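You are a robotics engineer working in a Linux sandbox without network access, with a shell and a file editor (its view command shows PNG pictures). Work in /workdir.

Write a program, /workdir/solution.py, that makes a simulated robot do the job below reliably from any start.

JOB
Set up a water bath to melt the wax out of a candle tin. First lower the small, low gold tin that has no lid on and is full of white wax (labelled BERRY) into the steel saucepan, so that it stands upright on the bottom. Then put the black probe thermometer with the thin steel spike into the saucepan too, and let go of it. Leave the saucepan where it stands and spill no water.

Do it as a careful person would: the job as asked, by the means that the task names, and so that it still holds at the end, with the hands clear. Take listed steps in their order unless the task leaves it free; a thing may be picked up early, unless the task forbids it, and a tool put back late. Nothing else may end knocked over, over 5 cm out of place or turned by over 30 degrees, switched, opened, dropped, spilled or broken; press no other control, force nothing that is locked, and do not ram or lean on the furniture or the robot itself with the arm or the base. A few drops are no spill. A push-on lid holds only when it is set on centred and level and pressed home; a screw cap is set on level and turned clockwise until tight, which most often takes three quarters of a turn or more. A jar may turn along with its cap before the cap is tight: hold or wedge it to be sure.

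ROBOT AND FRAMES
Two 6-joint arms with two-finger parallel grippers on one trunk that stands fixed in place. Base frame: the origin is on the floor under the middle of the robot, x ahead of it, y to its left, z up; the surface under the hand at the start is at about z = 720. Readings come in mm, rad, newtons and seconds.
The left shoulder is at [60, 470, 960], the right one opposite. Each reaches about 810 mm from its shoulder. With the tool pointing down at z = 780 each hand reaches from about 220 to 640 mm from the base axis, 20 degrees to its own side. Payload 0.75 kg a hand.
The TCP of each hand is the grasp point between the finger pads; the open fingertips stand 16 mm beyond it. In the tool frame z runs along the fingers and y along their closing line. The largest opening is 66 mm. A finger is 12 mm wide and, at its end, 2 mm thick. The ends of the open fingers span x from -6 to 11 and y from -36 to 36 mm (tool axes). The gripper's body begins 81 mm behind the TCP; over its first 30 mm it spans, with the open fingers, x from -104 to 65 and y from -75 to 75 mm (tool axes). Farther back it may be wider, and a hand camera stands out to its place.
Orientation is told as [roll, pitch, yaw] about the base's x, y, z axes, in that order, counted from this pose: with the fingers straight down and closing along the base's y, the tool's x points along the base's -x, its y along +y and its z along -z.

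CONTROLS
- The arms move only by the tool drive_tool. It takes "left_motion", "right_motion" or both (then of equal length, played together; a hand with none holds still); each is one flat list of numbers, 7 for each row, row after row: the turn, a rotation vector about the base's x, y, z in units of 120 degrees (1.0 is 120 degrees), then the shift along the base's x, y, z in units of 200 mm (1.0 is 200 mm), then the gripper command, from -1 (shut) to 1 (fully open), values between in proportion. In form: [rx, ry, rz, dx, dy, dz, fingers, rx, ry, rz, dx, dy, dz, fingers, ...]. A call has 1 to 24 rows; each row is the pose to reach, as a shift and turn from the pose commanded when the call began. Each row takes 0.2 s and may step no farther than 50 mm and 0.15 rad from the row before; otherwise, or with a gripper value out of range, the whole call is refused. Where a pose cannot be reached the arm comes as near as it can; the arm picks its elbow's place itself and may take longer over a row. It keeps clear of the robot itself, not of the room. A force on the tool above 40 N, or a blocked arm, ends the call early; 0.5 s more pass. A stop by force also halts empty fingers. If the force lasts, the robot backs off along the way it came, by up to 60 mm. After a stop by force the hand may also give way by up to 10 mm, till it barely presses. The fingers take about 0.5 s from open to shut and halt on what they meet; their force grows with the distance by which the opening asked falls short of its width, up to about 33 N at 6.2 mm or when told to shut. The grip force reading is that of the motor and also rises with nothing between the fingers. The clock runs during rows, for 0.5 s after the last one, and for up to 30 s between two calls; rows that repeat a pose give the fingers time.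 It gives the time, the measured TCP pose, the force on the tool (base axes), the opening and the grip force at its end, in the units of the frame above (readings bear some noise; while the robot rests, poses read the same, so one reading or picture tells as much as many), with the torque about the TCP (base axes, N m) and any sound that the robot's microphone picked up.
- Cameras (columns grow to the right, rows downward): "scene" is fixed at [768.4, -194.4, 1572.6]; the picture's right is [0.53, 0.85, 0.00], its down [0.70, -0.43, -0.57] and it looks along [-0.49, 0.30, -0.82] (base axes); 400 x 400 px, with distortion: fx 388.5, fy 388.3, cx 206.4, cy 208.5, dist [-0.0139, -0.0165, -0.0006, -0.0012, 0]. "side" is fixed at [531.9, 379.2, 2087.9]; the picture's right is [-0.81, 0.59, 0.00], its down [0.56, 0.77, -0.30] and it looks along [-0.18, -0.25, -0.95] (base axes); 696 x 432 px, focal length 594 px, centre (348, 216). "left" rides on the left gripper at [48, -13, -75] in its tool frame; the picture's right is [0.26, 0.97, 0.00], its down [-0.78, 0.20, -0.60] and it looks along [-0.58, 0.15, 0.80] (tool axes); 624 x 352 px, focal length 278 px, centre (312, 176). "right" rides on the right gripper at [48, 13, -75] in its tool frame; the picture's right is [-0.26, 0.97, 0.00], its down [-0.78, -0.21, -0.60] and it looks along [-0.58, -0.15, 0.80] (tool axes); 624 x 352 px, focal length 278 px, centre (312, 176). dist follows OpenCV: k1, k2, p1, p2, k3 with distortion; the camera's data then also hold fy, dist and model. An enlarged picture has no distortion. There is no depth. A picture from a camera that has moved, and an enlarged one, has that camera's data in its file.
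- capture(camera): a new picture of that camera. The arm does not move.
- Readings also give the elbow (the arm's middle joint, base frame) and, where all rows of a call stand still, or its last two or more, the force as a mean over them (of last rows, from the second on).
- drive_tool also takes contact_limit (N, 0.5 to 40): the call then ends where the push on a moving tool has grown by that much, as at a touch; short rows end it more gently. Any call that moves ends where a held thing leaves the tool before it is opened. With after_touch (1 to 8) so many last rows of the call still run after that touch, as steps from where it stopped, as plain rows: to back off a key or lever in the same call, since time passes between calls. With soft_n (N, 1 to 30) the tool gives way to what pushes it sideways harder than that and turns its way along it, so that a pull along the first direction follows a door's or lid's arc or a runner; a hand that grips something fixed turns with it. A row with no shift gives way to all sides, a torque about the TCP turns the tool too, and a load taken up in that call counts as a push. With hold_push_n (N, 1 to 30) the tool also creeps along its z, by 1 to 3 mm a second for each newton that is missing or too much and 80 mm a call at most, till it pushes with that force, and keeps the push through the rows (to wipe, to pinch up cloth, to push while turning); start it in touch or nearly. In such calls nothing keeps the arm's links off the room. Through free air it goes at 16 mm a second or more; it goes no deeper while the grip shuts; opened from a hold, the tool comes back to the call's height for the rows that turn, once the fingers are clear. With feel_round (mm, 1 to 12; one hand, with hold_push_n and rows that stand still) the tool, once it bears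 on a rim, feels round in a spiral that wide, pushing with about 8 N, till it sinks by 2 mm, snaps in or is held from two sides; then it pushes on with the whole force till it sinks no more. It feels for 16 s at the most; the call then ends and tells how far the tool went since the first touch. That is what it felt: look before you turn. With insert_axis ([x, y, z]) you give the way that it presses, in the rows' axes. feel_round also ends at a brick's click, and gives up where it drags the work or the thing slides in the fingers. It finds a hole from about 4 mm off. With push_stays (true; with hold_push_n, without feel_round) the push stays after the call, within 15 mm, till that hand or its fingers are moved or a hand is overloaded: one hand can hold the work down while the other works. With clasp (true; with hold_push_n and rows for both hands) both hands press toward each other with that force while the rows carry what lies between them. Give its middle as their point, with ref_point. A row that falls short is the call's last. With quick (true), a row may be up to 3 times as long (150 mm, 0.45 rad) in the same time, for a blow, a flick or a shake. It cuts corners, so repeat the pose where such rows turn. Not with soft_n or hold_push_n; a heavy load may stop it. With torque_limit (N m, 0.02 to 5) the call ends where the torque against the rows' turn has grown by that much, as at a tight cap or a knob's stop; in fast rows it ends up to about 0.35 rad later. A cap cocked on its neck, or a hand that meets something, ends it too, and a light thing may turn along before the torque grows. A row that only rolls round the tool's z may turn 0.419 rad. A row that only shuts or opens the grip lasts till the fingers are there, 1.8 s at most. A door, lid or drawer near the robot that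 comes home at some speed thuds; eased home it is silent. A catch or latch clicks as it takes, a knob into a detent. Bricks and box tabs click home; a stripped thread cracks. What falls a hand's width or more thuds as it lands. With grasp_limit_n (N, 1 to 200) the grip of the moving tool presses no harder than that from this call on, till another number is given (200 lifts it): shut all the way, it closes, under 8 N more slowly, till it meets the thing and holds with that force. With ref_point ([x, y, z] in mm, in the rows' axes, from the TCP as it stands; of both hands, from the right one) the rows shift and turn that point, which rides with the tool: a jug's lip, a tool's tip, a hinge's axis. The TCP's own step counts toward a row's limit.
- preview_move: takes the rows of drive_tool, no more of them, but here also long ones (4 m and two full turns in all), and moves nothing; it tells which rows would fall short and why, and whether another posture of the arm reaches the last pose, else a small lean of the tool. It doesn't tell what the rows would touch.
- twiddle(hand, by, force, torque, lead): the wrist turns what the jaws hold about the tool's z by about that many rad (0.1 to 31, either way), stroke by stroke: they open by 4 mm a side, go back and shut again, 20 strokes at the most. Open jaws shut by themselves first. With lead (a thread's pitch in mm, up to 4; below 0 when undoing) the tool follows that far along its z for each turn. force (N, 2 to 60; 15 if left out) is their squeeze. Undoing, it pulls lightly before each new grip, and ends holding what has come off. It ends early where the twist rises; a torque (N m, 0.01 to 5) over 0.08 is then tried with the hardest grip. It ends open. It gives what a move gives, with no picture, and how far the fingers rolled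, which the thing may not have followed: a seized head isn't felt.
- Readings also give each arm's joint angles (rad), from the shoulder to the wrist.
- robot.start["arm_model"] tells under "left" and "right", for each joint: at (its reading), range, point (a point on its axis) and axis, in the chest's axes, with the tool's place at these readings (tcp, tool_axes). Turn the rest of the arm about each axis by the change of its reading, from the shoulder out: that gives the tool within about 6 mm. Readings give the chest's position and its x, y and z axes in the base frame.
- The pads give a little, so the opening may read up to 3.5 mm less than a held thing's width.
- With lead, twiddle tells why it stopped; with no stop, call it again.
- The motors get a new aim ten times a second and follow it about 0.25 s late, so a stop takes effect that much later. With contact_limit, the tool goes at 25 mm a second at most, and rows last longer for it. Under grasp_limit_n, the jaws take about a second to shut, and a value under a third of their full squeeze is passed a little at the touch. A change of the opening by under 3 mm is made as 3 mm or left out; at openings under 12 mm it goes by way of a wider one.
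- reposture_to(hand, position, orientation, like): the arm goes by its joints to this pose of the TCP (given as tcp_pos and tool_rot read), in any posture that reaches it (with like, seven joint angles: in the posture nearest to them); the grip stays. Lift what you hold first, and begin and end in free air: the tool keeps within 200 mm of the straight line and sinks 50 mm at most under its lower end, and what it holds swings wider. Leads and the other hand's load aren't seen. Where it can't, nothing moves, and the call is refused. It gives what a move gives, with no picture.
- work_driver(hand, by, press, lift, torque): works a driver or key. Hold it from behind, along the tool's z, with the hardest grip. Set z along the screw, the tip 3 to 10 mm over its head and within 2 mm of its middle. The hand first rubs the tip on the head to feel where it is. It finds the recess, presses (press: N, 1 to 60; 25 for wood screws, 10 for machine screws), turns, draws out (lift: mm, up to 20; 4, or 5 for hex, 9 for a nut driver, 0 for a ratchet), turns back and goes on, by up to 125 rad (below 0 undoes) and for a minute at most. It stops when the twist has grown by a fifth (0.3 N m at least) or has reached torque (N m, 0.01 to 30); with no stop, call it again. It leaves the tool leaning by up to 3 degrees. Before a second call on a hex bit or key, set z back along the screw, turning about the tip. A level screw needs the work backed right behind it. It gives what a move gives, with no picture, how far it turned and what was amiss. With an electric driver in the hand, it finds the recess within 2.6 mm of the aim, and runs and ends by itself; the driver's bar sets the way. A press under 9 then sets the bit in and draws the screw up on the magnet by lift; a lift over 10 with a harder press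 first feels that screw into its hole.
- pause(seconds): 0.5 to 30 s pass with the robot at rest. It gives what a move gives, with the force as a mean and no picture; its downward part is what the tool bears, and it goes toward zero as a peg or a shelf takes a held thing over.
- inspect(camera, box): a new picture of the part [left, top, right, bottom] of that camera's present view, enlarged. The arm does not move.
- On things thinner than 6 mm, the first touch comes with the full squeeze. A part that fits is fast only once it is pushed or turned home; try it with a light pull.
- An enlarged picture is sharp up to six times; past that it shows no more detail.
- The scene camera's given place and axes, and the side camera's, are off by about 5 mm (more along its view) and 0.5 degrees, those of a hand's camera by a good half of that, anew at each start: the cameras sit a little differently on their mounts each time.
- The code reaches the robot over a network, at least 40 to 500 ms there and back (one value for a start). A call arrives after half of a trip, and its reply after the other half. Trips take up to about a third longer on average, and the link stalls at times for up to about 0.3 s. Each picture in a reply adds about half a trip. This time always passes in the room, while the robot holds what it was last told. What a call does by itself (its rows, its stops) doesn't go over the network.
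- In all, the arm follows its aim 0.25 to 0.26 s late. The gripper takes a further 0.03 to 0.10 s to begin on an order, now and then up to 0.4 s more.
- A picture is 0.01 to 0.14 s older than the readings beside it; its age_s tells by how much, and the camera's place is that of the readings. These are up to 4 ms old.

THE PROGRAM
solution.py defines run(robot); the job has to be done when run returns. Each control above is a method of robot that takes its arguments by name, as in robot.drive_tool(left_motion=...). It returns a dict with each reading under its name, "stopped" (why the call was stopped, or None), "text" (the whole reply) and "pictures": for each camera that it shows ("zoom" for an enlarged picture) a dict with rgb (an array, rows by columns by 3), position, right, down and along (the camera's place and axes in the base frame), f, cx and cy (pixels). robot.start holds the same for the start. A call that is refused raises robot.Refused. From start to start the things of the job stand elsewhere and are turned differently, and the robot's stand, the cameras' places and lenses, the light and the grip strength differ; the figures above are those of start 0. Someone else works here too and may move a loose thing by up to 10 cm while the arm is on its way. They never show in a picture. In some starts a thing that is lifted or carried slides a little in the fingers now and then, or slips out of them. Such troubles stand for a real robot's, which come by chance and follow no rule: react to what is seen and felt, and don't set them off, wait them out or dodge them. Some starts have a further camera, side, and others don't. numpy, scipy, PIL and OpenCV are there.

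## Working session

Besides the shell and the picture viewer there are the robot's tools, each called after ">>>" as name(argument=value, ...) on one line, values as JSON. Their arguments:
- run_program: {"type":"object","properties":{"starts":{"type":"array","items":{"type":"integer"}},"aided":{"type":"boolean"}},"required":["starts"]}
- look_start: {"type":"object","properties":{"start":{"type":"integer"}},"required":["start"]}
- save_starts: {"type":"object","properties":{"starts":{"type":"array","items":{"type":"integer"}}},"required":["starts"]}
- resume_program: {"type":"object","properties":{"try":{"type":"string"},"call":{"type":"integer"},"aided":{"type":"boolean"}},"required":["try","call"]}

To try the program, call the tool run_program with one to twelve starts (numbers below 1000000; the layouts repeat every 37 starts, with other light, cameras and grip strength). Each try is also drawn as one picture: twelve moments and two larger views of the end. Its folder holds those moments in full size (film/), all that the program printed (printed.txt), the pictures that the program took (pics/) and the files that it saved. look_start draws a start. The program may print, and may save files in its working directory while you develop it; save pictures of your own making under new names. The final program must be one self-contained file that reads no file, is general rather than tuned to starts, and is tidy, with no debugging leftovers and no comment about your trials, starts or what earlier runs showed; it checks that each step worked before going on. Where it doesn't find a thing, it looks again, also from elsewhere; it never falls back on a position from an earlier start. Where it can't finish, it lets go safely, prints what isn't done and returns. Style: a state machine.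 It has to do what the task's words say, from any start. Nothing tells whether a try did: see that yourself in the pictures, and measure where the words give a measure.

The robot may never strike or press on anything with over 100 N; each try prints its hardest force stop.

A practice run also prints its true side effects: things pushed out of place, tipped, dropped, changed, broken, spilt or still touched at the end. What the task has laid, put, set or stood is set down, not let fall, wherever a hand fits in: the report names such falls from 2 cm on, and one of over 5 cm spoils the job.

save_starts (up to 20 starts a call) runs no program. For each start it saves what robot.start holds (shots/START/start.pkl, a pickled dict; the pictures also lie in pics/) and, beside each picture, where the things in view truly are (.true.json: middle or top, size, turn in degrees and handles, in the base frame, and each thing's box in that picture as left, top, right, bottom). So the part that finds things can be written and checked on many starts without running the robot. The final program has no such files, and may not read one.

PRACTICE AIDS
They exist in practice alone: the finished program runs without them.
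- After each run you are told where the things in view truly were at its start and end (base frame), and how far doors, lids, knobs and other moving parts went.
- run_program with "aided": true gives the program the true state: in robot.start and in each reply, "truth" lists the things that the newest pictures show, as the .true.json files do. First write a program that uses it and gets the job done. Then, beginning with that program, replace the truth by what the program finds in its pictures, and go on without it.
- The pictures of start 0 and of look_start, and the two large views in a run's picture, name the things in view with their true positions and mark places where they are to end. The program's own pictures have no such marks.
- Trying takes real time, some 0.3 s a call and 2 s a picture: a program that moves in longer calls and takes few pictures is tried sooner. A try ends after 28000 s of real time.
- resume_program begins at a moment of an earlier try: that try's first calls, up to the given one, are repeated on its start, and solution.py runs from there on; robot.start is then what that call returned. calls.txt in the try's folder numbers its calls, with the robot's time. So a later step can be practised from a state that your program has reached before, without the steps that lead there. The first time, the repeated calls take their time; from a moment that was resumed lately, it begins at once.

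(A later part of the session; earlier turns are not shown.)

>>> run_program(starts=[169,170,171,172,173,174,175,176,177,178,179,180])

```text
start 169: the program ran to its end; ended at 136 s after 136 calls; force stops 0; side effects: none; picture: runs/037_start169/film.png
truly, at the start (base frame, mm): candle tin middle [401.0, -42.0, 738.0], turned 165.0 degrees; saucepan top [314.0, 120.0, 726.0], turned 92.0 degrees; probe thermometer middle [357.0, -145.0, 728.0], turned -156.0 degrees; saucepan middle [312.0, 192.0, 763.0], turned 92.0 degrees; crumpled tissue middle [505.0, 24.0, 729.0], its own corners [[478.0, 60.0, 726.0], [484.0, -3.0, 720.0], [532.0, -6.0, 720.0], [526.0, 49.0, 721.0]], 61% lying open; lighter middle [594.0, 68.0, 726.0], turned -60.0 degrees; black pen middle [652.0, 210.0, 725.0], turned 111.0 degrees; lighter button middle [617.0, 40.0, 726.0], slid to -0.0 (shut 0.0, open 4.0); tin lid middle [300.0, -300.0, 726.0], turned -90.0 degrees; tin lid middle [721.0, 175.0, 769.0], turned -96.0 degrees; wooden stick middle [686.0, 28.0, 765.0], turned -148.0 degrees; bottle cap middle [722.0, 104.0, 772.0], turned -105.0 degrees; plastic bowl middle [678.0, 25.0, 742.0], turned -90.0 degrees; candle tin middle [721.0, 175.0, 747.0], turned -96.0 degrees; oil bottle middle [722.0, 104.0, 749.0], turned -105.0 degrees; bottle cap middle [751.0, 222.0, 772.0], turned -82.0 degrees
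truly, at the end (base frame, mm): candle tin middle [401.0, -42.0, 738.0], turned 165.0 degrees; saucepan top [314.0, 120.0, 726.0], turned 92.0 degrees; probe thermometer middle [357.0, -145.0, 728.0], turned -156.0 degrees; saucepan middle [312.0, 192.0, 763.0], turned 92.0 degrees; tin lid middle [300.0, -300.0, 726.0], turned -90.0 degrees; spoon middle [490.0, -485.0, 729.0], turned 6.0 degrees; fresh tissue middle [479.0, -600.0, 721.0], its own corners [[430.0, -545.0, 721.0], [420.0, -644.0, 720.0], [523.0, -655.0, 720.0], [532.0, -556.0, 720.0]], 100% lying open; notebook cover middle [538.0, -340.0, 726.0], turned to -0.0 degrees (shut 0.0, open 178.0); notebook middle [538.0, -340.0, 723.0], turned -76.0 degrees
truly, parts that move: lighter button slides from 0 (shut) to 4 (open) mm: -0 at the start, -0 to -0 on the way, -0 at the end; thermometer hold button slides from 0 (shut) to 1 (open) mm: -0 at the start, -0 to -0 on the way, -0 at the end; thermometer power button slides from 0 (shut) to 1 (open) mm: -0 at the start, -0 to -0 on the way, -0 at the end; notebook cover turns from 0 (shut) to 178 (open) degrees: -0 at the start, -0 to -0 on the way, -0 at the end; gas knob turns from 0 (shut) to -120 (open) degrees: -0 at the start, -0 to -0 on the way, -0 at the end; scale power button slides from 0 (shut) to 1 (open) mm: -0 at the start, -0 to -0 on the way, -0 at the end; scale tare button slides from 0 (shut) to 1 (open) mm: -0 at the start, -0 to -0 on the way, -0 at the end; scale light button slides from 0 (shut) to 1 (open) mm: -0 at the start, -0 to -0 on the way, -0 at the end
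Not done: not seen to be in the saucepan: candle tin, thermometer

start 170: the program ran to its end; ended at 191 s after 140 calls; force stops 0; side effects: none; picture: runs/037_start170/film.png
truly, at the start (base frame, mm): candle tin middle [475.0, 34.0, 738.0], turned 33.0 degrees; saucepan top [458.0, 219.0, 726.0], turned 87.0 degrees; probe thermometer middle [278.0, -90.0, 728.0], turned -170.0 degrees; saucepan middle [461.0, 291.0, 763.0], turned 87.0 degrees; thermometer hold button middle [316.0, -83.0, 738.0], slid to -0.0 (shut 0.0, open 1.0); tin lid middle [400.0, -250.0, 726.0], turned -90.0 degrees; crumpled tissue middle [605.0, 74.0, 729.0], its own corners [[578.0, 110.0, 726.0], [584.0, 47.0, 720.0], [632.0, 44.0, 720.0], [626.0, 99.0, 721.0]], 61% lying open; scale power button middle [707.0, -83.0, 744.0], slid to -0.0 (shut 0.0, open 1.0); scale tare button middle [710.0, -100.0, 744.0], slid to -0.0 (shut 0.0, open 1.0); scale light button middle [712.0, -117.0, 744.0], slid to -0.0 (shut 0.0, open 1.0)
truly, at the end (base frame, mm): candle tin middle [477.0, 196.0, 744.0], turned 34.0 degrees; saucepan top [458.0, 219.0, 726.0], turned 88.0 degrees; probe thermometer middle [448.0, 222.0, 773.0], turned 34.0 degrees; saucepan middle [461.0, 291.0, 763.0], turned 88.0 degrees; thermometer power button middle [396.0, 187.0, 818.0], slid to -0.0 (shut 0.0, open 1.0); thermometer hold button middle [423.0, 205.0, 800.0], slid to -0.0 (shut 0.0, open 1.0); tin lid middle [400.0, -250.0, 726.0], turned -90.0 degrees; fresh tissue middle [579.0, -550.0, 721.0], its own corners [[530.0, -495.0, 721.0], [520.0, -594.0, 720.0], [623.0, -605.0, 720.0], [632.0, -506.0, 720.0]], 100% lying open
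truly, parts that move: thermometer hold button slides from 0 (shut) to 1 (open) mm: -0 at the start, -0 to -0 on the way, -0 at the end; scale power button slides from 0 (shut) to 1 (open) mm: -0 at the start, -0 to -0 on the way, -0 at the end; scale tare button slides from 0 (shut) to 1 (open) mm: -0 at the start, -0 to -0 on the way, -0 at the end; scale light button slides from 0 (shut) to 1 (open) mm: -0 at the start, -0 to -0 on the way, -0 at the end; thermometer power button slides from 0 (shut) to 1 (open) mm: -0 at the start, -0 to -0 on the way, -0 at the end; lighter button slides from 0 (shut) to 4 (open) mm: -0 at the start, -0 to -0 on the way, -0 at the end; notebook cover turns from 0 (shut) to 178 (open) degrees: -0 at the start, -0 to -0 on the way, -0 at the end
Done: the tin stands in the saucepan and the thermometer leans in it.

start 171: the program ran to its end; ended at 286 s after 288 calls; force stops 0; side effects: none; picture: runs/037_start171/film.png
truly, at the start (base frame, mm): candle tin middle [473.0, -138.0, 738.0], turned 73.0 degrees; saucepan top [372.0, 61.0, 726.0], turned 80.0 degrees; probe thermometer middle [279.0, -114.0, 728.0], turned -170.0 degrees; saucepan middle [384.0, 132.0, 763.0], turned 80.0 degrees; crumpled tissue middle [555.0, 24.0, 729.0], its own corners [[528.0, 60.0, 726.0], [534.0, -3.0, 720.0], [582.0, -6.0, 720.0], [576.0, 49.0, 721.0]], 61% lying open; tin lid middle [350.0, -300.0, 726.0], turned -90.0 degrees; lighter middle [644.0, 68.0, 726.0], turned -60.0 degrees
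truly, at the end (base frame, mm): candle tin middle [384.0, 50.0, 744.0], turned 36.0 degrees; saucepan top [371.0, 61.0, 726.0], turned 81.0 degrees; probe thermometer middle [362.0, 86.0, 774.0], turned -138.0 degrees; saucepan middle [383.0, 132.0, 763.0], turned 81.0 degrees; tin lid middle [350.0, -300.0, 726.0], turned -90.0 degrees; fresh tissue middle [529.0, -600.0, 721.0], its own corners [[480.0, -545.0, 721.0], [470.0, -644.0, 720.0], [573.0, -655.0, 720.0], [582.0, -556.0, 720.0]], 100% lying open; spoon middle [540.0, -485.0, 729.0], turned 6.0 degrees; thermometer power button middle [408.0, 127.0, 820.0], slid to -0.0 (shut 0.0, open 1.0); thermometer hold button middle [384.0, 105.0, 802.0], slid to -0.0 (shut 0.0, open 1.0); notebook cover middle [588.0, -340.0, 726.0], turned to -0.0 degrees (shut 0.0, open 178.0); notebook middle [588.0, -340.0, 723.0], turned -76.0 degrees
truly, parts that move: thermometer power button slides from 0 (shut) to 1 (open) mm: -0 at the start, -0 to -0 on the way, -0 at the end; thermometer hold button slides from 0 (shut) to 1 (open) mm: -0 at the start, -0 to -0 on the way, -0 at the end; scale power button slides from 0 (shut) to 1 (open) mm: -0 at the start, -0 to -0 on the way, -0 at the end; scale tare button slides from 0 (shut) to 1 (open) mm: -0 at the start, -0 to -0 on the way, -0 at the end; scale light button slides from 0 (shut) to 1 (open) mm: -0 at the start, -0 to -0 on the way, -0 at the end; notebook cover turns from 0 (shut) to 178 (open) degrees: -0 at the start, -0 to -0 on the way, -0 at the end; lighter button slides from 0 (shut) to 4 (open) mm: -0 at the start, -0 to -0 on the way, -0 at the end
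The candle tin is not in the fingers; looking for it again.
The thermometer is not in the fingers; looking for it again.
Done: the tin stands in the saucepan and the thermometer leans in it.

start 172: the program ran to its end; ended at 202 s after 159 calls; force stops 0; side effects: none; picture: runs/037_start172/film.png
truly, at the start (base frame, mm): candle tin middle [322.0, -79.0, 738.0], turned -91.0 degrees; saucepan top [405.0, 173.0, 726.0], turned 3.0 degrees; probe thermometer middle [469.0, -50.0, 728.0], turned 129.0 degrees; saucepan middle [477.0, 176.0, 763.0], turned 3.0 degrees; tin lid middle [400.0, -300.0, 726.0], turned -90.0 degrees; crumpled tissue middle [605.0, 24.0, 729.0], its own corners [[578.0, 60.0, 726.0], [584.0, -3.0, 720.0], [632.0, -6.0, 720.0], [626.0, 49.0, 721.0]], 61% lying open; scale power button middle [707.0, -133.0, 744.0], slid to -0.0 (shut 0.0, open 1.0); scale tare button middle [709.0, -150.0, 744.0], slid to -0.0 (shut 0.0, open 1.0)
truly, at the end (base frame, mm): candle tin middle [390.0, 197.0, 744.0], turned -151.0 degrees; saucepan top [405.0, 173.0, 726.0], turned 3.0 degrees; probe thermometer middle [406.0, 155.0, 773.0], turned 31.0 degrees; saucepan middle [477.0, 176.0, 763.0], turned 3.0 degrees; tin lid middle [400.0, -300.0, 726.0], turned -90.0 degrees; thermometer power button middle [352.0, 125.0, 818.0], slid to -0.0 (shut 0.0, open 1.0); thermometer hold button middle [380.0, 142.0, 800.0], slid to -0.0 (shut 0.0, open 1.0)
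truly, parts that move: scale power button slides from 0 (shut) to 1 (open) mm: -0 at the start, -0 to -0 on the way, -0 at the end; scale tare button slides from 0 (shut) to 1 (open) mm: -0 at the start, -0 to -0 on the way, -0 at the end; thermometer hold button slides from 0 (shut) to 1 (open) mm: -0 at the start, -0 to -0 on the way, -0 at the end; thermometer power button slides from 0 (shut) to 1 (open) mm: -0 at the start, -0 to -0 on the way, -0 at the end; scale light button slides from 0 (shut) to 1 (open) mm: -0 at the start, -0 to -0 on the way, -0 at the end; notebook cover turns from 0 (shut) to 178 (open) degrees: -0 at the start, -0 to -0 on the way, -0 at the end; lighter button slides from 0 (shut) to 4 (open) mm: -0 at the start, -0 to -0 on the way, -0 at the end
Done: the tin stands in the saucepan and the thermometer leans in it.

start 173: the program ran to its end; ended at 211 s after 203 calls; force stops 0; side effects: none; picture: runs/037_start173/film.png
truly, at the start (base frame, mm): candle tin middle [569.0, -160.0, 738.0], turned 152.0 degrees; saucepan top [577.0, 238.0, 726.0], turned -178.0 degrees; probe thermometer middle [327.0, -246.0, 728.0], turned -106.0 degrees; saucepan middle [505.0, 235.0, 763.0], turned -178.0 degrees; thermometer power button middle [347.0, -173.0, 738.0], slid to -0.0 (shut 0.0, open 1.0); thermometer hold button middle [337.0, -209.0, 738.0], slid to -0.0 (shut 0.0, open 1.0); tin lid middle [450.0, -300.0, 726.0], turned -90.0 degrees; crumpled tissue middle [655.0, 24.0, 729.0], its own corners [[628.0, 60.0, 726.0], [634.0, -3.0, 720.0], [682.0, -6.0, 720.0], [676.0, 49.0, 721.0]], 61% lying open
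truly, at the end (base frame, mm): candle tin middle [563.0, 264.0, 744.0], turned 146.0 degrees; saucepan top [577.0, 238.0, 726.0], turned -178.0 degrees; probe thermometer middle [577.0, 223.0, 773.0], turned 28.0 degrees; saucepan middle [505.0, 235.0, 763.0], turned -178.0 degrees; tin lid middle [450.0, -300.0, 726.0], turned -90.0 degrees; thermometer power button middle [522.0, 194.0, 818.0], slid to -0.0 (shut 0.0, open 1.0); thermometer hold button middle [551.0, 210.0, 800.0], slid to -0.0 (shut 0.0, open 1.0)
truly, parts that move: thermometer power button slides from 0 (shut) to 1 (open) mm: -0 at the start, -0 to -0 on the way, -0 at the end; thermometer hold button slides from 0 (shut) to 1 (open) mm: -0 at the start, -0 to -0 on the way, -0 at the end; notebook cover turns from 0 (shut) to 178 (open) degrees: -0 at the start, -0 to -0 on the way, -0 at the end; scale tare button slides from 0 (shut) to 1 (open) mm: -0 at the start, -0 to -0 on the way, -0 at the end; scale light button slides from 0 (shut) to 1 (open) mm: -0 at the start, -0 to -0 on the way, -0 at the end; scale power button slides from 0 (shut) to 1 (open) mm: -0 at the start, -0 to -0 on the way, -0 at the end; lighter button slides from 0 (shut) to 4 (open) mm: -0 at the start, -0 to -0 on the way, -0 at the end; gas knob turns from 0 (shut) to -120 (open) degrees: -0 at the start, -0 to -0 on the way, -0 at the end
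Done: the tin stands in the saucepan and the thermometer leans in it.

start 174: the program ran to its end; ended at 369 s after 275 calls; force stops 0; side effects: none; picture: runs/037_start174/film.png
truly, at the start (base frame, mm): candle tin middle [480.0, -79.0, 738.0], turned 73.0 degrees; saucepan top [296.0, 217.0, 726.0], turned 17.0 degrees; probe thermometer middle [229.0, -46.0, 728.0], turned 140.0 degrees; saucepan middle [365.0, 238.0, 763.0], turned 17.0 degrees; tin lid middle [350.0, -300.0, 726.0], turned -90.0 degrees; crumpled tissue middle [555.0, 24.0, 729.0], its own corners [[528.0, 60.0, 726.0], [534.0, -3.0, 720.0], [582.0, -6.0, 720.0], [576.0, 49.0, 721.0]], 61% lying open; scale power button middle [657.0, -133.0, 744.0], slid to -0.0 (shut 0.0, open 1.0); scale tare button middle [659.0, -150.0, 744.0], slid to -0.0 (shut 0.0, open 1.0); scale light button middle [662.0, -167.0, 744.0], slid to -0.0 (shut 0.0, open 1.0); lighter middle [644.0, 68.0, 726.0], turned -60.0 degrees; paper tissue middle [615.0, -287.0, 720.0], its own corners [[543.0, -274.0, 720.0], [597.0, -358.0, 720.0], [686.0, -301.0, 720.0], [633.0, -217.0, 720.0]], 100% lying open; notebook cover middle [588.0, -340.0, 726.0], turned to -0.0 degrees (shut 0.0, open 178.0); notebook middle [588.0, -340.0, 723.0], turned -76.0 degrees; black pen middle [702.0, 210.0, 725.0], turned 111.0 degrees
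truly, at the end (base frame, mm): candle tin middle [286.0, 237.0, 744.0], turned -44.0 degrees; saucepan top [296.0, 217.0, 726.0], turned 18.0 degrees; probe thermometer middle [294.0, 194.0, 774.0], turned 19.0 degrees; saucepan middle [365.0, 239.0, 763.0], turned 18.0 degrees; tin lid middle [350.0, -300.0, 726.0], turned -90.0 degrees; thermometer hold button middle [266.0, 186.0, 801.0], slid to -0.0 (shut 0.0, open 1.0); thermometer power button middle [236.0, 176.0, 820.0], slid to -0.0 (shut 0.0, open 1.0); spoon middle [540.0, -485.0, 729.0], turned 6.0 degrees; fresh tissue middle [529.0, -600.0, 721.0], its own corners [[480.0, -545.0, 721.0], [470.0, -644.0, 720.0], [573.0, -655.0, 720.0], [582.0, -556.0, 720.0]], 100% lying open
truly, parts that move: scale power button slides from 0 (shut) to 1 (open) mm: -0 at the start, -0 to -0 on the way, -0 at the end; scale tare button slides from 0 (shut) to 1 (open) mm: -0 at the start, -0 to -0 on the way, -0 at the end; scale light button slides from 0 (shut) to 1 (open) mm: -0 at the start, -0 to -0 on the way, -0 at the end; notebook cover turns from 0 (shut) to 178 (open) degrees: -0 at the start, -0 to -0 on the way, -0 at the end; thermometer power button slides from 0 (shut) to 1 (open) mm: -0 at the start, -0 to 0.1 on the way, -0 at the end; thermometer hold button slides from 0 (shut) to 1 (open) mm: -0 at the start, -0 to 0.1 on the way, -0 at the end; lighter button slides from 0 (shut) to 4 (open) mm: -0 at the start, -0 to -0 on the way, -0 at the end; gas knob turns from 0 (shut) to -120 (open) degrees: -0 at the start, -0 to -0 on the way, -0 at the end
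The candle tin is not in the fingers; looking for it again.
The candle tin is not in the fingers; looking for it again.
The candle tin is not in the fingers; looking for it again.
Done: the tin stands in the saucepan and the thermometer leans in it.

start 175: the program ran to its end; ended at 168 s after 159 calls; force stops 0; side effects: none; picture: runs/037_start175/film.png
truly, at the start (base frame, mm): candle tin middle [425.0, -74.0, 738.0], turned 85.0 degrees; saucepan top [386.0, 107.0, 726.0], turned 148.0 degrees; probe thermometer middle [292.0, -154.0, 728.0], turned 109.0 degrees; saucepan middle [325.0, 145.0, 763.0], turned 148.0 degrees; tin lid middle [350.0, -350.0, 726.0], turned -90.0 degrees; spoon middle [540.0, -535.0, 729.0], turned 6.0 degrees; notebook cover middle [588.0, -390.0, 726.0], turned to -0.0 degrees (shut 0.0, open 178.0); notebook middle [588.0, -390.0, 723.0], turned -75.0 degrees; fresh tissue middle [529.0, -650.0, 721.0], its own corners [[481.0, -595.0, 721.0], [470.0, -694.0, 720.0], [573.0, -705.0, 720.0], [582.0, -605.0, 720.0]], 100% lying open; paper tissue middle [615.0, -337.0, 720.0], its own corners [[543.0, -323.0, 720.0], [597.0, -408.0, 720.0], [687.0, -351.0, 720.0], [633.0, -266.0, 720.0]], 100% lying open; tin lid middle [695.0, -650.0, 769.0], turned -50.0 degrees; crumpled tissue middle [555.0, -26.0, 729.0], its own corners [[528.0, 10.0, 726.0], [534.0, -53.0, 720.0], [582.0, -56.0, 720.0], [576.0, -1.0, 721.0]], 61% lying open; tin lid middle [745.0, -565.0, 769.0], turned -90.0 degrees
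truly, at the end (base frame, mm): candle tin middle [367.0, 92.0, 744.0], turned 71.0 degrees; saucepan top [386.0, 107.0, 726.0], turned 148.0 degrees; probe thermometer middle [395.0, 120.0, 773.0], turned -62.0 degrees; saucepan middle [325.0, 145.0, 763.0], turned 148.0 degrees; tin lid middle [350.0, -350.0, 726.0], turned -90.0 degrees; thermometer power button middle [365.0, 174.0, 818.0], slid to -0.0 (shut 0.0, open 1.0); thermometer hold button middle [381.0, 145.0, 800.0], slid to -0.0 (shut 0.0, open 1.0); spoon middle [540.0, -535.0, 729.0], turned 6.0 degrees; fresh tissue middle [529.0, -650.0, 721.0], its own corners [[481.0, -595.0, 721.0], [470.0, -694.0, 720.0], [573.0, -705.0, 720.0], [582.0, -605.0, 720.0]], 100% lying open; notebook cover middle [588.0, -390.0, 726.0], turned to -0.0 degrees (shut 0.0, open 178.0); notebook middle [588.0, -390.0, 723.0], turned -75.0 degrees
truly, parts that move: notebook cover turns from 0 (shut) to 178 (open) degrees: -0 at the start, -0 to -0 on the way, -0 at the end; thermometer power button slides from 0 (shut) to 1 (open) mm: -0 at the start, -0 to -0 on the way, -0 at the end; thermometer hold button slides from 0 (shut) to 1 (open) mm: -0 at the start, -0 to -0 on the way, -0 at the end; scale power button slides from 0 (shut) to 1 (open) mm: -0 at the start, -0 to -0 on the way, -0 at the end; scale tare button slides from 0 (shut) to 1 (open) mm: -0 at the start, -0 to -0 on the way, -0 at the end; scale light button slides from 0 (shut) to 1 (open) mm: -0 at the start, -0 to -0 on the way, -0 at the end; lighter button slides from 0 (shut) to 4 (open) mm: -0 at the start, -0 to -0 on the way, -0 at the end
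Done: the tin stands in the saucepan and the thermometer leans in it.

start 176: the program ran to its end; ended at 168 s after 152 calls; force stops 0; side effects: none; picture: runs/037_start176/film.png
truly, at the start (base frame, mm): candle tin middle [324.0, -179.0, 738.0], turned 1.0 degrees; saucepan top [308.0, 141.0, 726.0], turned 60.0 degrees; probe thermometer middle [431.0, -333.0, 728.0], turned -75.0 degrees; saucepan middle [344.0, 203.0, 763.0], turned 60.0 degrees; tin lid middle [350.0, -300.0, 726.0], turned -90.0 degrees; notebook cover middle [588.0, -340.0, 726.0], turned to -0.0 degrees (shut 0.0, open 178.0); notebook middle [588.0, -340.0, 723.0], turned -76.0 degrees; crumpled tissue middle [555.0, 24.0, 729.0], its own corners [[528.0, 60.0, 726.0], [534.0, -3.0, 720.0], [582.0, -6.0, 720.0], [576.0, 49.0, 721.0]], 61% lying open; paper tissue middle [615.0, -287.0, 720.0], its own corners [[543.0, -274.0, 720.0], [597.0, -358.0, 720.0], [686.0, -301.0, 720.0], [633.0, -217.0, 720.0]], 100% lying open; scale tare button middle [659.0, -150.0, 744.0], slid to -0.0 (shut 0.0, open 1.0); scale light button middle [662.0, -167.0, 744.0], slid to -0.0 (shut 0.0, open 1.0); scale power button middle [657.0, -133.0, 744.0], slid to -0.0 (shut 0.0, open 1.0); rag middle [701.0, -224.0, 730.0], its own corners [[655.0, -192.0, 724.0], [675.0, -253.0, 722.0], [739.0, -259.0, 725.0], [738.0, -193.0, 726.0]], 54% lying open; lighter middle [644.0, 68.0, 726.0], turned -60.0 degrees; spoon middle [540.0, -485.0, 729.0], turned 6.0 degrees; kitchen scale middle [719.0, -111.0, 741.0], turned -83.0 degrees
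truly, at the end (base frame, mm): candle tin middle [312.0, 166.0, 744.0], turned -45.0 degrees; saucepan top [308.0, 141.0, 726.0], turned 60.0 degrees; probe thermometer middle [296.0, 128.0, 773.0], turned -16.0 degrees; saucepan middle [344.0, 203.0, 763.0], turned 60.0 degrees; tin lid middle [350.0, -300.0, 726.0], turned -90.0 degrees; thermometer power button middle [237.0, 146.0, 819.0], slid to -0.0 (shut 0.0, open 1.0); thermometer hold button middle [268.0, 137.0, 800.0], slid to -0.0 (shut 0.0, open 1.0); spoon middle [540.0, -485.0, 729.0], turned 6.0 degrees; fresh tissue middle [529.0, -600.0, 721.0], its own corners [[480.0, -545.0, 721.0], [470.0, -644.0, 720.0], [573.0, -655.0, 720.0], [582.0, -556.0, 720.0]], 100% lying open; notebook cover middle [588.0, -340.0, 726.0], turned to -0.0 degrees (shut 0.0, open 178.0)
truly, parts that move: notebook cover turns from 0 (shut) to 178 (open) degrees: -0 at the start, -0 to -0 on the way, -0 at the end; scale tare button slides from 0 (shut) to 1 (open) mm: -0 at the start, -0 to -0 on the way, -0 at the end; scale light button slides from 0 (shut) to 1 (open) mm: -0 at the start, -0 to -0 on the way, -0 at the end; scale power button slides from 0 (shut) to 1 (open) mm: -0 at the start, -0 to -0 on the way, -0 at the end; thermometer power button slides from 0 (shut) to 1 (open) mm: -0 at the start, -0 to -0 on the way, -0 at the end; thermometer hold button slides from 0 (shut) to 1 (open) mm: -0 at the start, -0 to -0 on the way, -0 at the end; lighter button slides from 0 (shut) to 4 (open) mm: -0 at the start, -0 to -0 on the way, -0 at the end
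Done: the tin stands in the saucepan and the thermometer leans in it.

start 177: the program ran to its end; ended at 142 s after 128 calls; force stops 0; side effects: none; picture: runs/037_start177/film.png
truly, at the start (base frame, mm): candle tin middle [536.0, -111.0, 738.0], turned 146.0 degrees; saucepan top [418.0, 238.0, 726.0], turned -91.0 degrees; probe thermometer middle [337.0, -158.0, 728.0], turned -96.0 degrees; saucepan middle [417.0, 166.0, 763.0], turned -91.0 degrees; thermometer power button middle [346.0, -82.0, 738.0], slid to -0.0 (shut 0.0, open 1.0); thermometer hold button middle [342.0, -119.0, 738.0], slid to -0.0 (shut 0.0, open 1.0); tin lid middle [400.0, -300.0, 726.0], turned -90.0 degrees; crumpled tissue middle [605.0, 24.0, 729.0], its own corners [[578.0, 60.0, 726.0], [584.0, -3.0, 720.0], [632.0, -6.0, 720.0], [626.0, 49.0, 721.0]], 61% lying open; scale power button middle [707.0, -133.0, 744.0], slid to -0.0 (shut 0.0, open 1.0); scale tare button middle [710.0, -150.0, 744.0], slid to -0.0 (shut 0.0, open 1.0)
truly, at the end (base frame, mm): candle tin middle [415.0, 270.0, 744.0], turned 97.0 degrees; saucepan top [417.0, 239.0, 726.0], turned -90.0 degrees; probe thermometer middle [409.0, 224.0, 773.0], turned -2.0 degrees; saucepan middle [417.0, 167.0, 763.0], turned -90.0 degrees; thermometer power button middle [347.0, 227.0, 818.0], slid to -0.0 (shut 0.0, open 1.0); thermometer hold button middle [380.0, 225.0, 800.0], slid to -0.0 (shut 0.0, open 1.0); tin lid middle [400.0, -300.0, 726.0], turned -90.0 degrees
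truly, parts that move: thermometer power button slides from 0 (shut) to 1 (open) mm: -0 at the start, -0 to -0 on the way, -0 at the end; thermometer hold button slides from 0 (shut) to 1 (open) mm: -0 at the start, -0 to -0 on the way, -0 at the end; scale power button slides from 0 (shut) to 1 (open) mm: -0 at the start, -0 to -0 on the way, -0 at the end; scale tare button slides from 0 (shut) to 1 (open) mm: -0 at the start, -0 to -0 on the way, -0 at the end; scale light button slides from 0 (shut) to 1 (open) mm: -0 at the start, -0 to -0 on the way, -0 at the end; notebook cover turns from 0 (shut) to 178 (open) degrees: -0 at the start, -0 to -0 on the way, -0 at the end
Done: the tin stands in the saucepan and the thermometer leans in it.

start 178: the program ran to its end; ended at 199 s after 162 calls; force stops 0; side effects: none; picture: runs/037_start178/film.png
truly, at the start (base frame, mm): candle tin middle [428.0, -106.0, 738.0], turned 74.0 degrees; saucepan top [341.0, 191.0, 726.0], turned 2.0 degrees; probe thermometer middle [502.0, -118.0, 728.0], turned 85.0 degrees; saucepan middle [413.0, 193.0, 763.0], turned 2.0 degrees; crumpled tissue middle [555.0, 24.0, 729.0], its own corners [[528.0, 60.0, 726.0], [534.0, -3.0, 720.0], [582.0, -6.0, 720.0], [576.0, 49.0, 721.0]], 61% lying open; tin lid middle [350.0, -300.0, 726.0], turned -90.0 degrees; lighter middle [644.0, 68.0, 726.0], turned -60.0 degrees
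truly, at the end (base frame, mm): candle tin middle [343.0, 221.0, 744.0], turned 29.0 degrees; saucepan top [341.0, 191.0, 726.0], turned 2.0 degrees; probe thermometer middle [333.0, 182.0, 773.0], turned -4.0 degrees; saucepan middle [413.0, 193.0, 763.0], turned 2.0 degrees; thermometer power button middle [271.0, 187.0, 818.0], slid to -0.0 (shut 0.0, open 1.0); tin lid middle [350.0, -300.0, 726.0], turned -90.0 degrees; thermometer hold button middle [304.0, 185.0, 800.0], slid to -0.0 (shut 0.0, open 1.0); spoon middle [540.0, -485.0, 729.0], turned 6.0 degrees; fresh tissue middle [529.0, -600.0, 721.0], its own corners [[480.0, -545.0, 721.0], [470.0, -644.0, 720.0], [573.0, -655.0, 720.0], [582.0, -556.0, 720.0]], 100% lying open
truly, parts that move: thermometer hold button slides from 0 (shut) to 1 (open) mm: -0 at the start, -0 to -0 on the way, -0 at the end; thermometer power button slides from 0 (shut) to 1 (open) mm: -0 at the start, -0 to -0 on the way, -0 at the end; scale power button slides from 0 (shut) to 1 (open) mm: -0 at the start, -0 to -0 on the way, -0 at the end; scale tare button slides from 0 (shut) to 1 (open) mm: -0 at the start, -0 to -0 on the way, -0 at the end; scale light button slides from 0 (shut) to 1 (open) mm: -0 at the start, -0 to -0 on the way, -0 at the end; notebook cover turns from 0 (shut) to 178 (open) degrees: -0 at the start, -0 to -0 on the way, -0 at the end; lighter button slides from 0 (shut) to 4 (open) mm: -0 at the start, -0 to -0 on the way, -0 at the end
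Done: the tin stands in the saucepan and the thermometer leans in it.

start 179: the program ran to its end; ended at 179 s after 169 calls; force stops 0; side effects: none; picture: runs/037_start179/film.png
truly, at the start (base frame, mm): candle tin middle [379.0, -69.0, 738.0], turned -81.0 degrees; saucepan top [409.0, 184.0, 726.0], turned 135.0 degrees; probe thermometer middle [546.0, -63.0, 728.0], turned 16.0 degrees; saucepan middle [358.0, 235.0, 763.0], turned 135.0 degrees; tin lid middle [400.0, -250.0, 726.0], turned -90.0 degrees; crumpled tissue middle [605.0, 74.0, 729.0], its own corners [[578.0, 110.0, 726.0], [584.0, 47.0, 720.0], [632.0, 44.0, 720.0], [626.0, 99.0, 721.0]], 61% lying open; scale power button middle [707.0, -83.0, 744.0], slid to -0.0 (shut 0.0, open 1.0); scale tare button middle [710.0, -100.0, 744.0], slid to -0.0 (shut 0.0, open 1.0); scale light button middle [712.0, -117.0, 744.0], slid to -0.0 (shut 0.0, open 1.0)
truly, at the end (base frame, mm): candle tin middle [407.0, 215.0, 744.0], turned -136.0 degrees; saucepan top [409.0, 184.0, 726.0], turned 135.0 degrees; probe thermometer middle [402.0, 173.0, 773.0], turned -1.0 degrees; saucepan middle [358.0, 235.0, 763.0], turned 135.0 degrees; thermometer power button middle [340.0, 174.0, 818.0], slid to -0.0 (shut 0.0, open 1.0); thermometer hold button middle [373.0, 174.0, 800.0], slid to -0.0 (shut 0.0, open 1.0); tin lid middle [400.0, -250.0, 726.0], turned -90.0 degrees; fresh tissue middle [579.0, -550.0, 721.0], its own corners [[531.0, -495.0, 721.0], [520.0, -594.0, 720.0], [623.0, -605.0, 720.0], [632.0, -505.0, 720.0]], 100% lying open
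truly, parts that move: scale power button slides from 0 (shut) to 1 (open) mm: -0 at the start, -0 to -0 on the way, -0 at the end; scale tare button slides from 0 (shut) to 1 (open) mm: -0 at the start, -0 to -0 on the way, -0 at the end; scale light button slides from 0 (shut) to 1 (open) mm: -0 at the start, -0 to -0 on the way, -0 at the end; thermometer power button slides from 0 (shut) to 1 (open) mm: -0 at the start, -0 to -0 on the way, -0 at the end; thermometer hold button slides from 0 (shut) to 1 (open) mm: -0 at the start, -0 to -0 on the way, -0 at the end; notebook cover turns from 0 (shut) to 178 (open) degrees: -0 at the start, -0 to -0 on the way, -0 at the end; gas knob turns from 0 (shut) to -120 (open) degrees: -0 at the start, -0 to -0 on the way, -0 at the end
Done: the tin stands in the saucepan and the thermometer leans in it.

start 180: the program ran to its end; ended at 178 s after 128 calls; force stops 0; side effects: none; picture: runs/037_start180/film.png
truly, at the start (base frame, mm): candle tin middle [348.0, -43.0, 738.0], turned -62.0 degrees; saucepan top [439.0, 167.0, 726.0], turned 107.0 degrees; probe thermometer middle [247.0, -186.0, 728.0], turned -119.0 degrees; saucepan middle [418.0, 236.0, 763.0], turned 107.0 degrees; tin lid middle [400.0, -250.0, 726.0], turned -90.0 degrees; crumpled tissue middle [605.0, 74.0, 729.0], its own corners [[578.0, 110.0, 726.0], [584.0, 47.0, 720.0], [632.0, 44.0, 720.0], [626.0, 99.0, 721.0]], 61% lying open; notebook cover middle [638.0, -290.0, 726.0], turned to -0.0 degrees (shut 0.0, open 178.0); scale power button middle [707.0, -83.0, 744.0], slid to -0.0 (shut 0.0, open 1.0); notebook middle [638.0, -290.0, 723.0], turned -75.0 degrees; scale tare button middle [710.0,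 -100.0, 744.0], slid to -0.0 (shut 0.0, open 1.0); paper tissue middle [665.0, -237.0, 720.0], its own corners [[593.0, -223.0, 720.0], [647.0, -308.0, 720.0], [737.0, -251.0, 720.0], [683.0, -166.0, 720.0]], 100% lying open; scale light button middle [712.0, -117.0, 744.0], slid to -0.0 (shut 0.0, open 1.0)
truly, at the end (base frame, mm): candle tin middle [425.0, 194.0, 744.0], turned -56.0 degrees; saucepan top [439.0, 167.0, 726.0], turned 107.0 degrees; probe thermometer middle [455.0, 162.0, 773.0], turned -138.0 degrees; saucepan middle [418.0, 236.0, 763.0], turned 107.0 degrees; tin lid middle [400.0, -250.0, 726.0], turned -90.0 degrees; thermometer power button middle [500.0, 204.0, 819.0], slid to -0.0 (shut 0.0, open 1.0); thermometer hold button middle [476.0, 182.0, 800.0], slid to -0.0 (shut 0.0, open 1.0); fresh tissue middle [579.0, -550.0, 721.0], its own corners [[531.0, -495.0, 721.0], [520.0, -594.0, 720.0], [623.0, -605.0, 720.0], [632.0, -505.0, 720.0]], 100% lying open
truly, parts that move: notebook cover turns from 0 (shut) to 178 (open) degrees: -0 at the start, -0 to -0 on the way, -0 at the end; scale power button slides from 0 (shut) to 1 (open) mm: -0 at the start, -0 to -0 on the way, -0 at the end; scale tare button slides from 0 (shut) to 1 (open) mm: -0 at the start, -0 to -0 on the way, -0 at the end; scale light button slides from 0 (shut) to 1 (open) mm: -0 at the start, -0 to -0 on the way, -0 at the end; thermometer power button slides from 0 (shut) to 1 (open) mm: -0 at the start, -0 to -0 on the way, -0 at the end; thermometer hold button slides from 0 (shut) to 1 (open) mm: -0 at the start, -0 to -0 on the way, -0 at the end; lighter button slides from 0 (shut) to 4 (open) mm: -0 at the start, -0 to -0 on the way, -0 at the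 end
Done: the tin stands in the saucepan and the thermometer leans in it.
```

View /workdir/runs/037_start169/film.png

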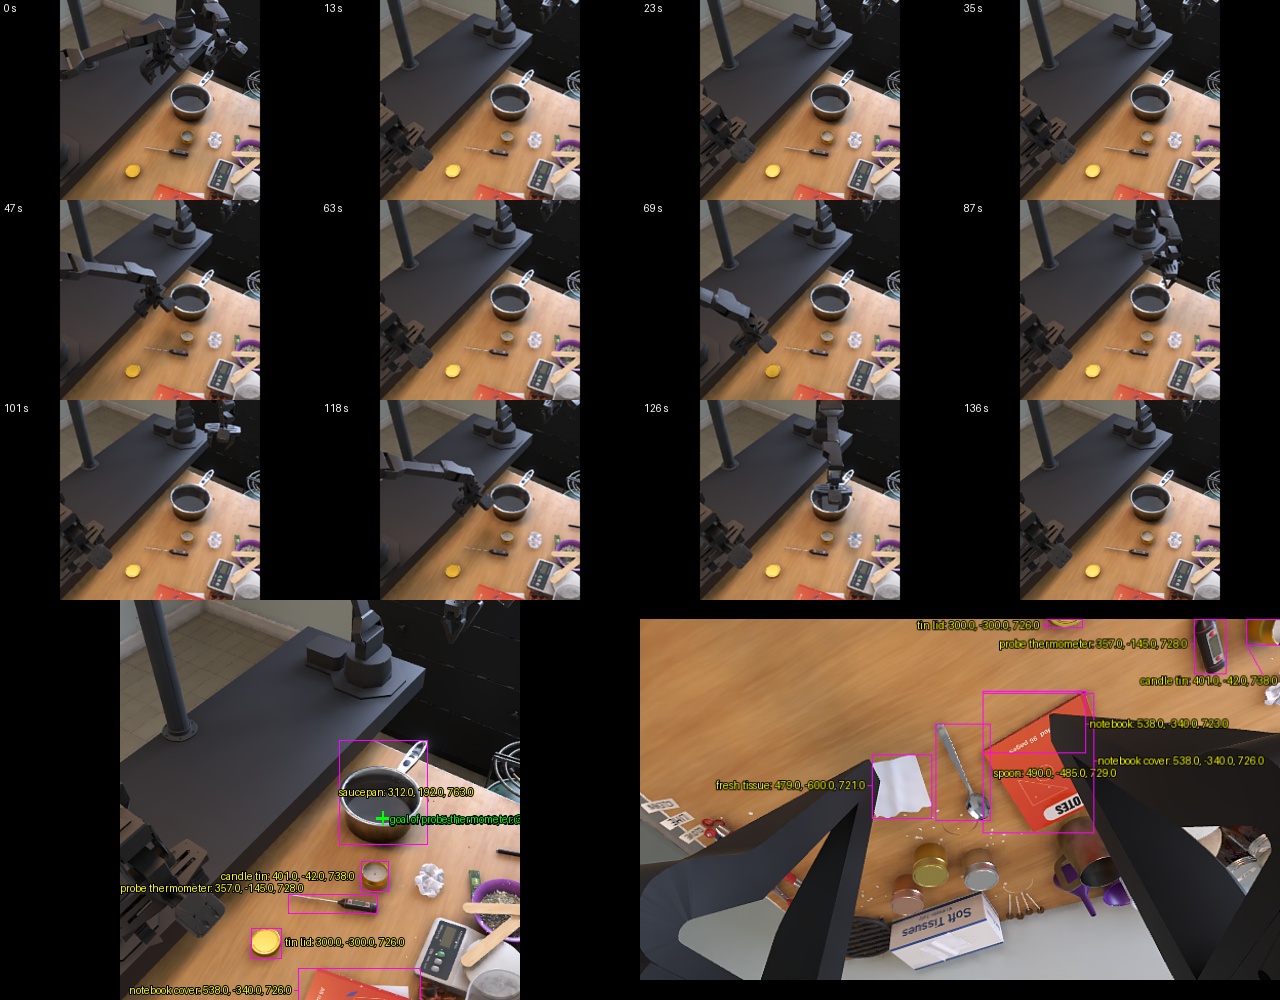

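```bash
cd /workdir && cut -c1-110 runs/037_start169/calls.txt | head -60; ls runs/037_start169/pics | grep png | head -50 | tr '\n' ' '
```

```text
1 0.2 s capture
2 0.4 s inspect
3 0.7 s inspect
4 2.2 s inspect
5 2.9 s capture
6 6.8 s drive_tool
7 8.4 s drive_tool
8 9.3 s drive_tool
9 9.4 s capture
10 13.0 s drive_tool
11 16.4 s drive_tool
12 17.4 s drive_tool
13 17.6 s capture
14 18.5 s drive_tool
15 19.4 s drive_tool
16 22.9 s drive_tool
17 23.0 s capture
18 23.3 s inspect
19 23.5 s inspect
20 23.7 s inspect
21 23.9 s inspect
22 24.2 s inspect
23 24.4 s capture
24 28.7 s drive_tool
25 29.5 s drive_tool
26 29.6 s capture
27 30.6 s drive_tool
28 31.5 s drive_tool
29 35.0 s drive_tool
30 35.1 s capture
31 35.4 s inspect
32 35.6 s inspect
33 35.9 s inspect
34 36.1 s inspect
35 36.3 s capture
36 36.6 s inspect
37 36.9 s inspect
38 37.1 s inspect
39 37.3 s inspect
40 39.5 s drive_tool
41 40.4 s drive_tool
42 40.5 s capture
43 42.5 s drive_tool
44 42.6 s capture
45 44.8 s drive_tool
46 44.9 s capture
47 47.0 s drive_tool
48 47.8 s drive_tool
49 48.0 s capture
50 48.3 s capture
51 48.5 s capture
52 52.3 s drive_tool
53 56.0 s drive_tool
54 56.9 s drive_tool
55 57.0 s capture
56 58.0 s drive_tool
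57 58.8 s drive_tool
58 59.7 s drive_tool
59 63.4 s drive_tool
60 63.6 s capture
000_left.png 000_right.png 000_scene.png 000_side.png 001_scene.png 002_zoom.png 003_zoom.png 004_zoom.png 005_side.png 010_left.png 015_right.png 020_scene.png 021_zoom.png 022_zoom.png 023_zoom.png 024_zoom.png 025_zoom.png 026_side.png 030_right.png 035_scene.png 036_zoom.png 037_zoom.png 038_zoom.png 039_zoom.png 040_side.png 041_zoom.png 042_zoom.png 043_zoom.png 044_zoom.png 048_right.png 050_right.png 052_right.png 056_right.png 057_scene.png 058_side.png 063_left.png 069_scene.png 070_zoom.png 071_zoom.png 072_zoom.png 073_zoom.png 074_side.png 075_zoom.png 076_zoom.png 077_zoom.png 078_zoom.png 082_right.png 085_right.png 088_right.png 091_right.png 
```

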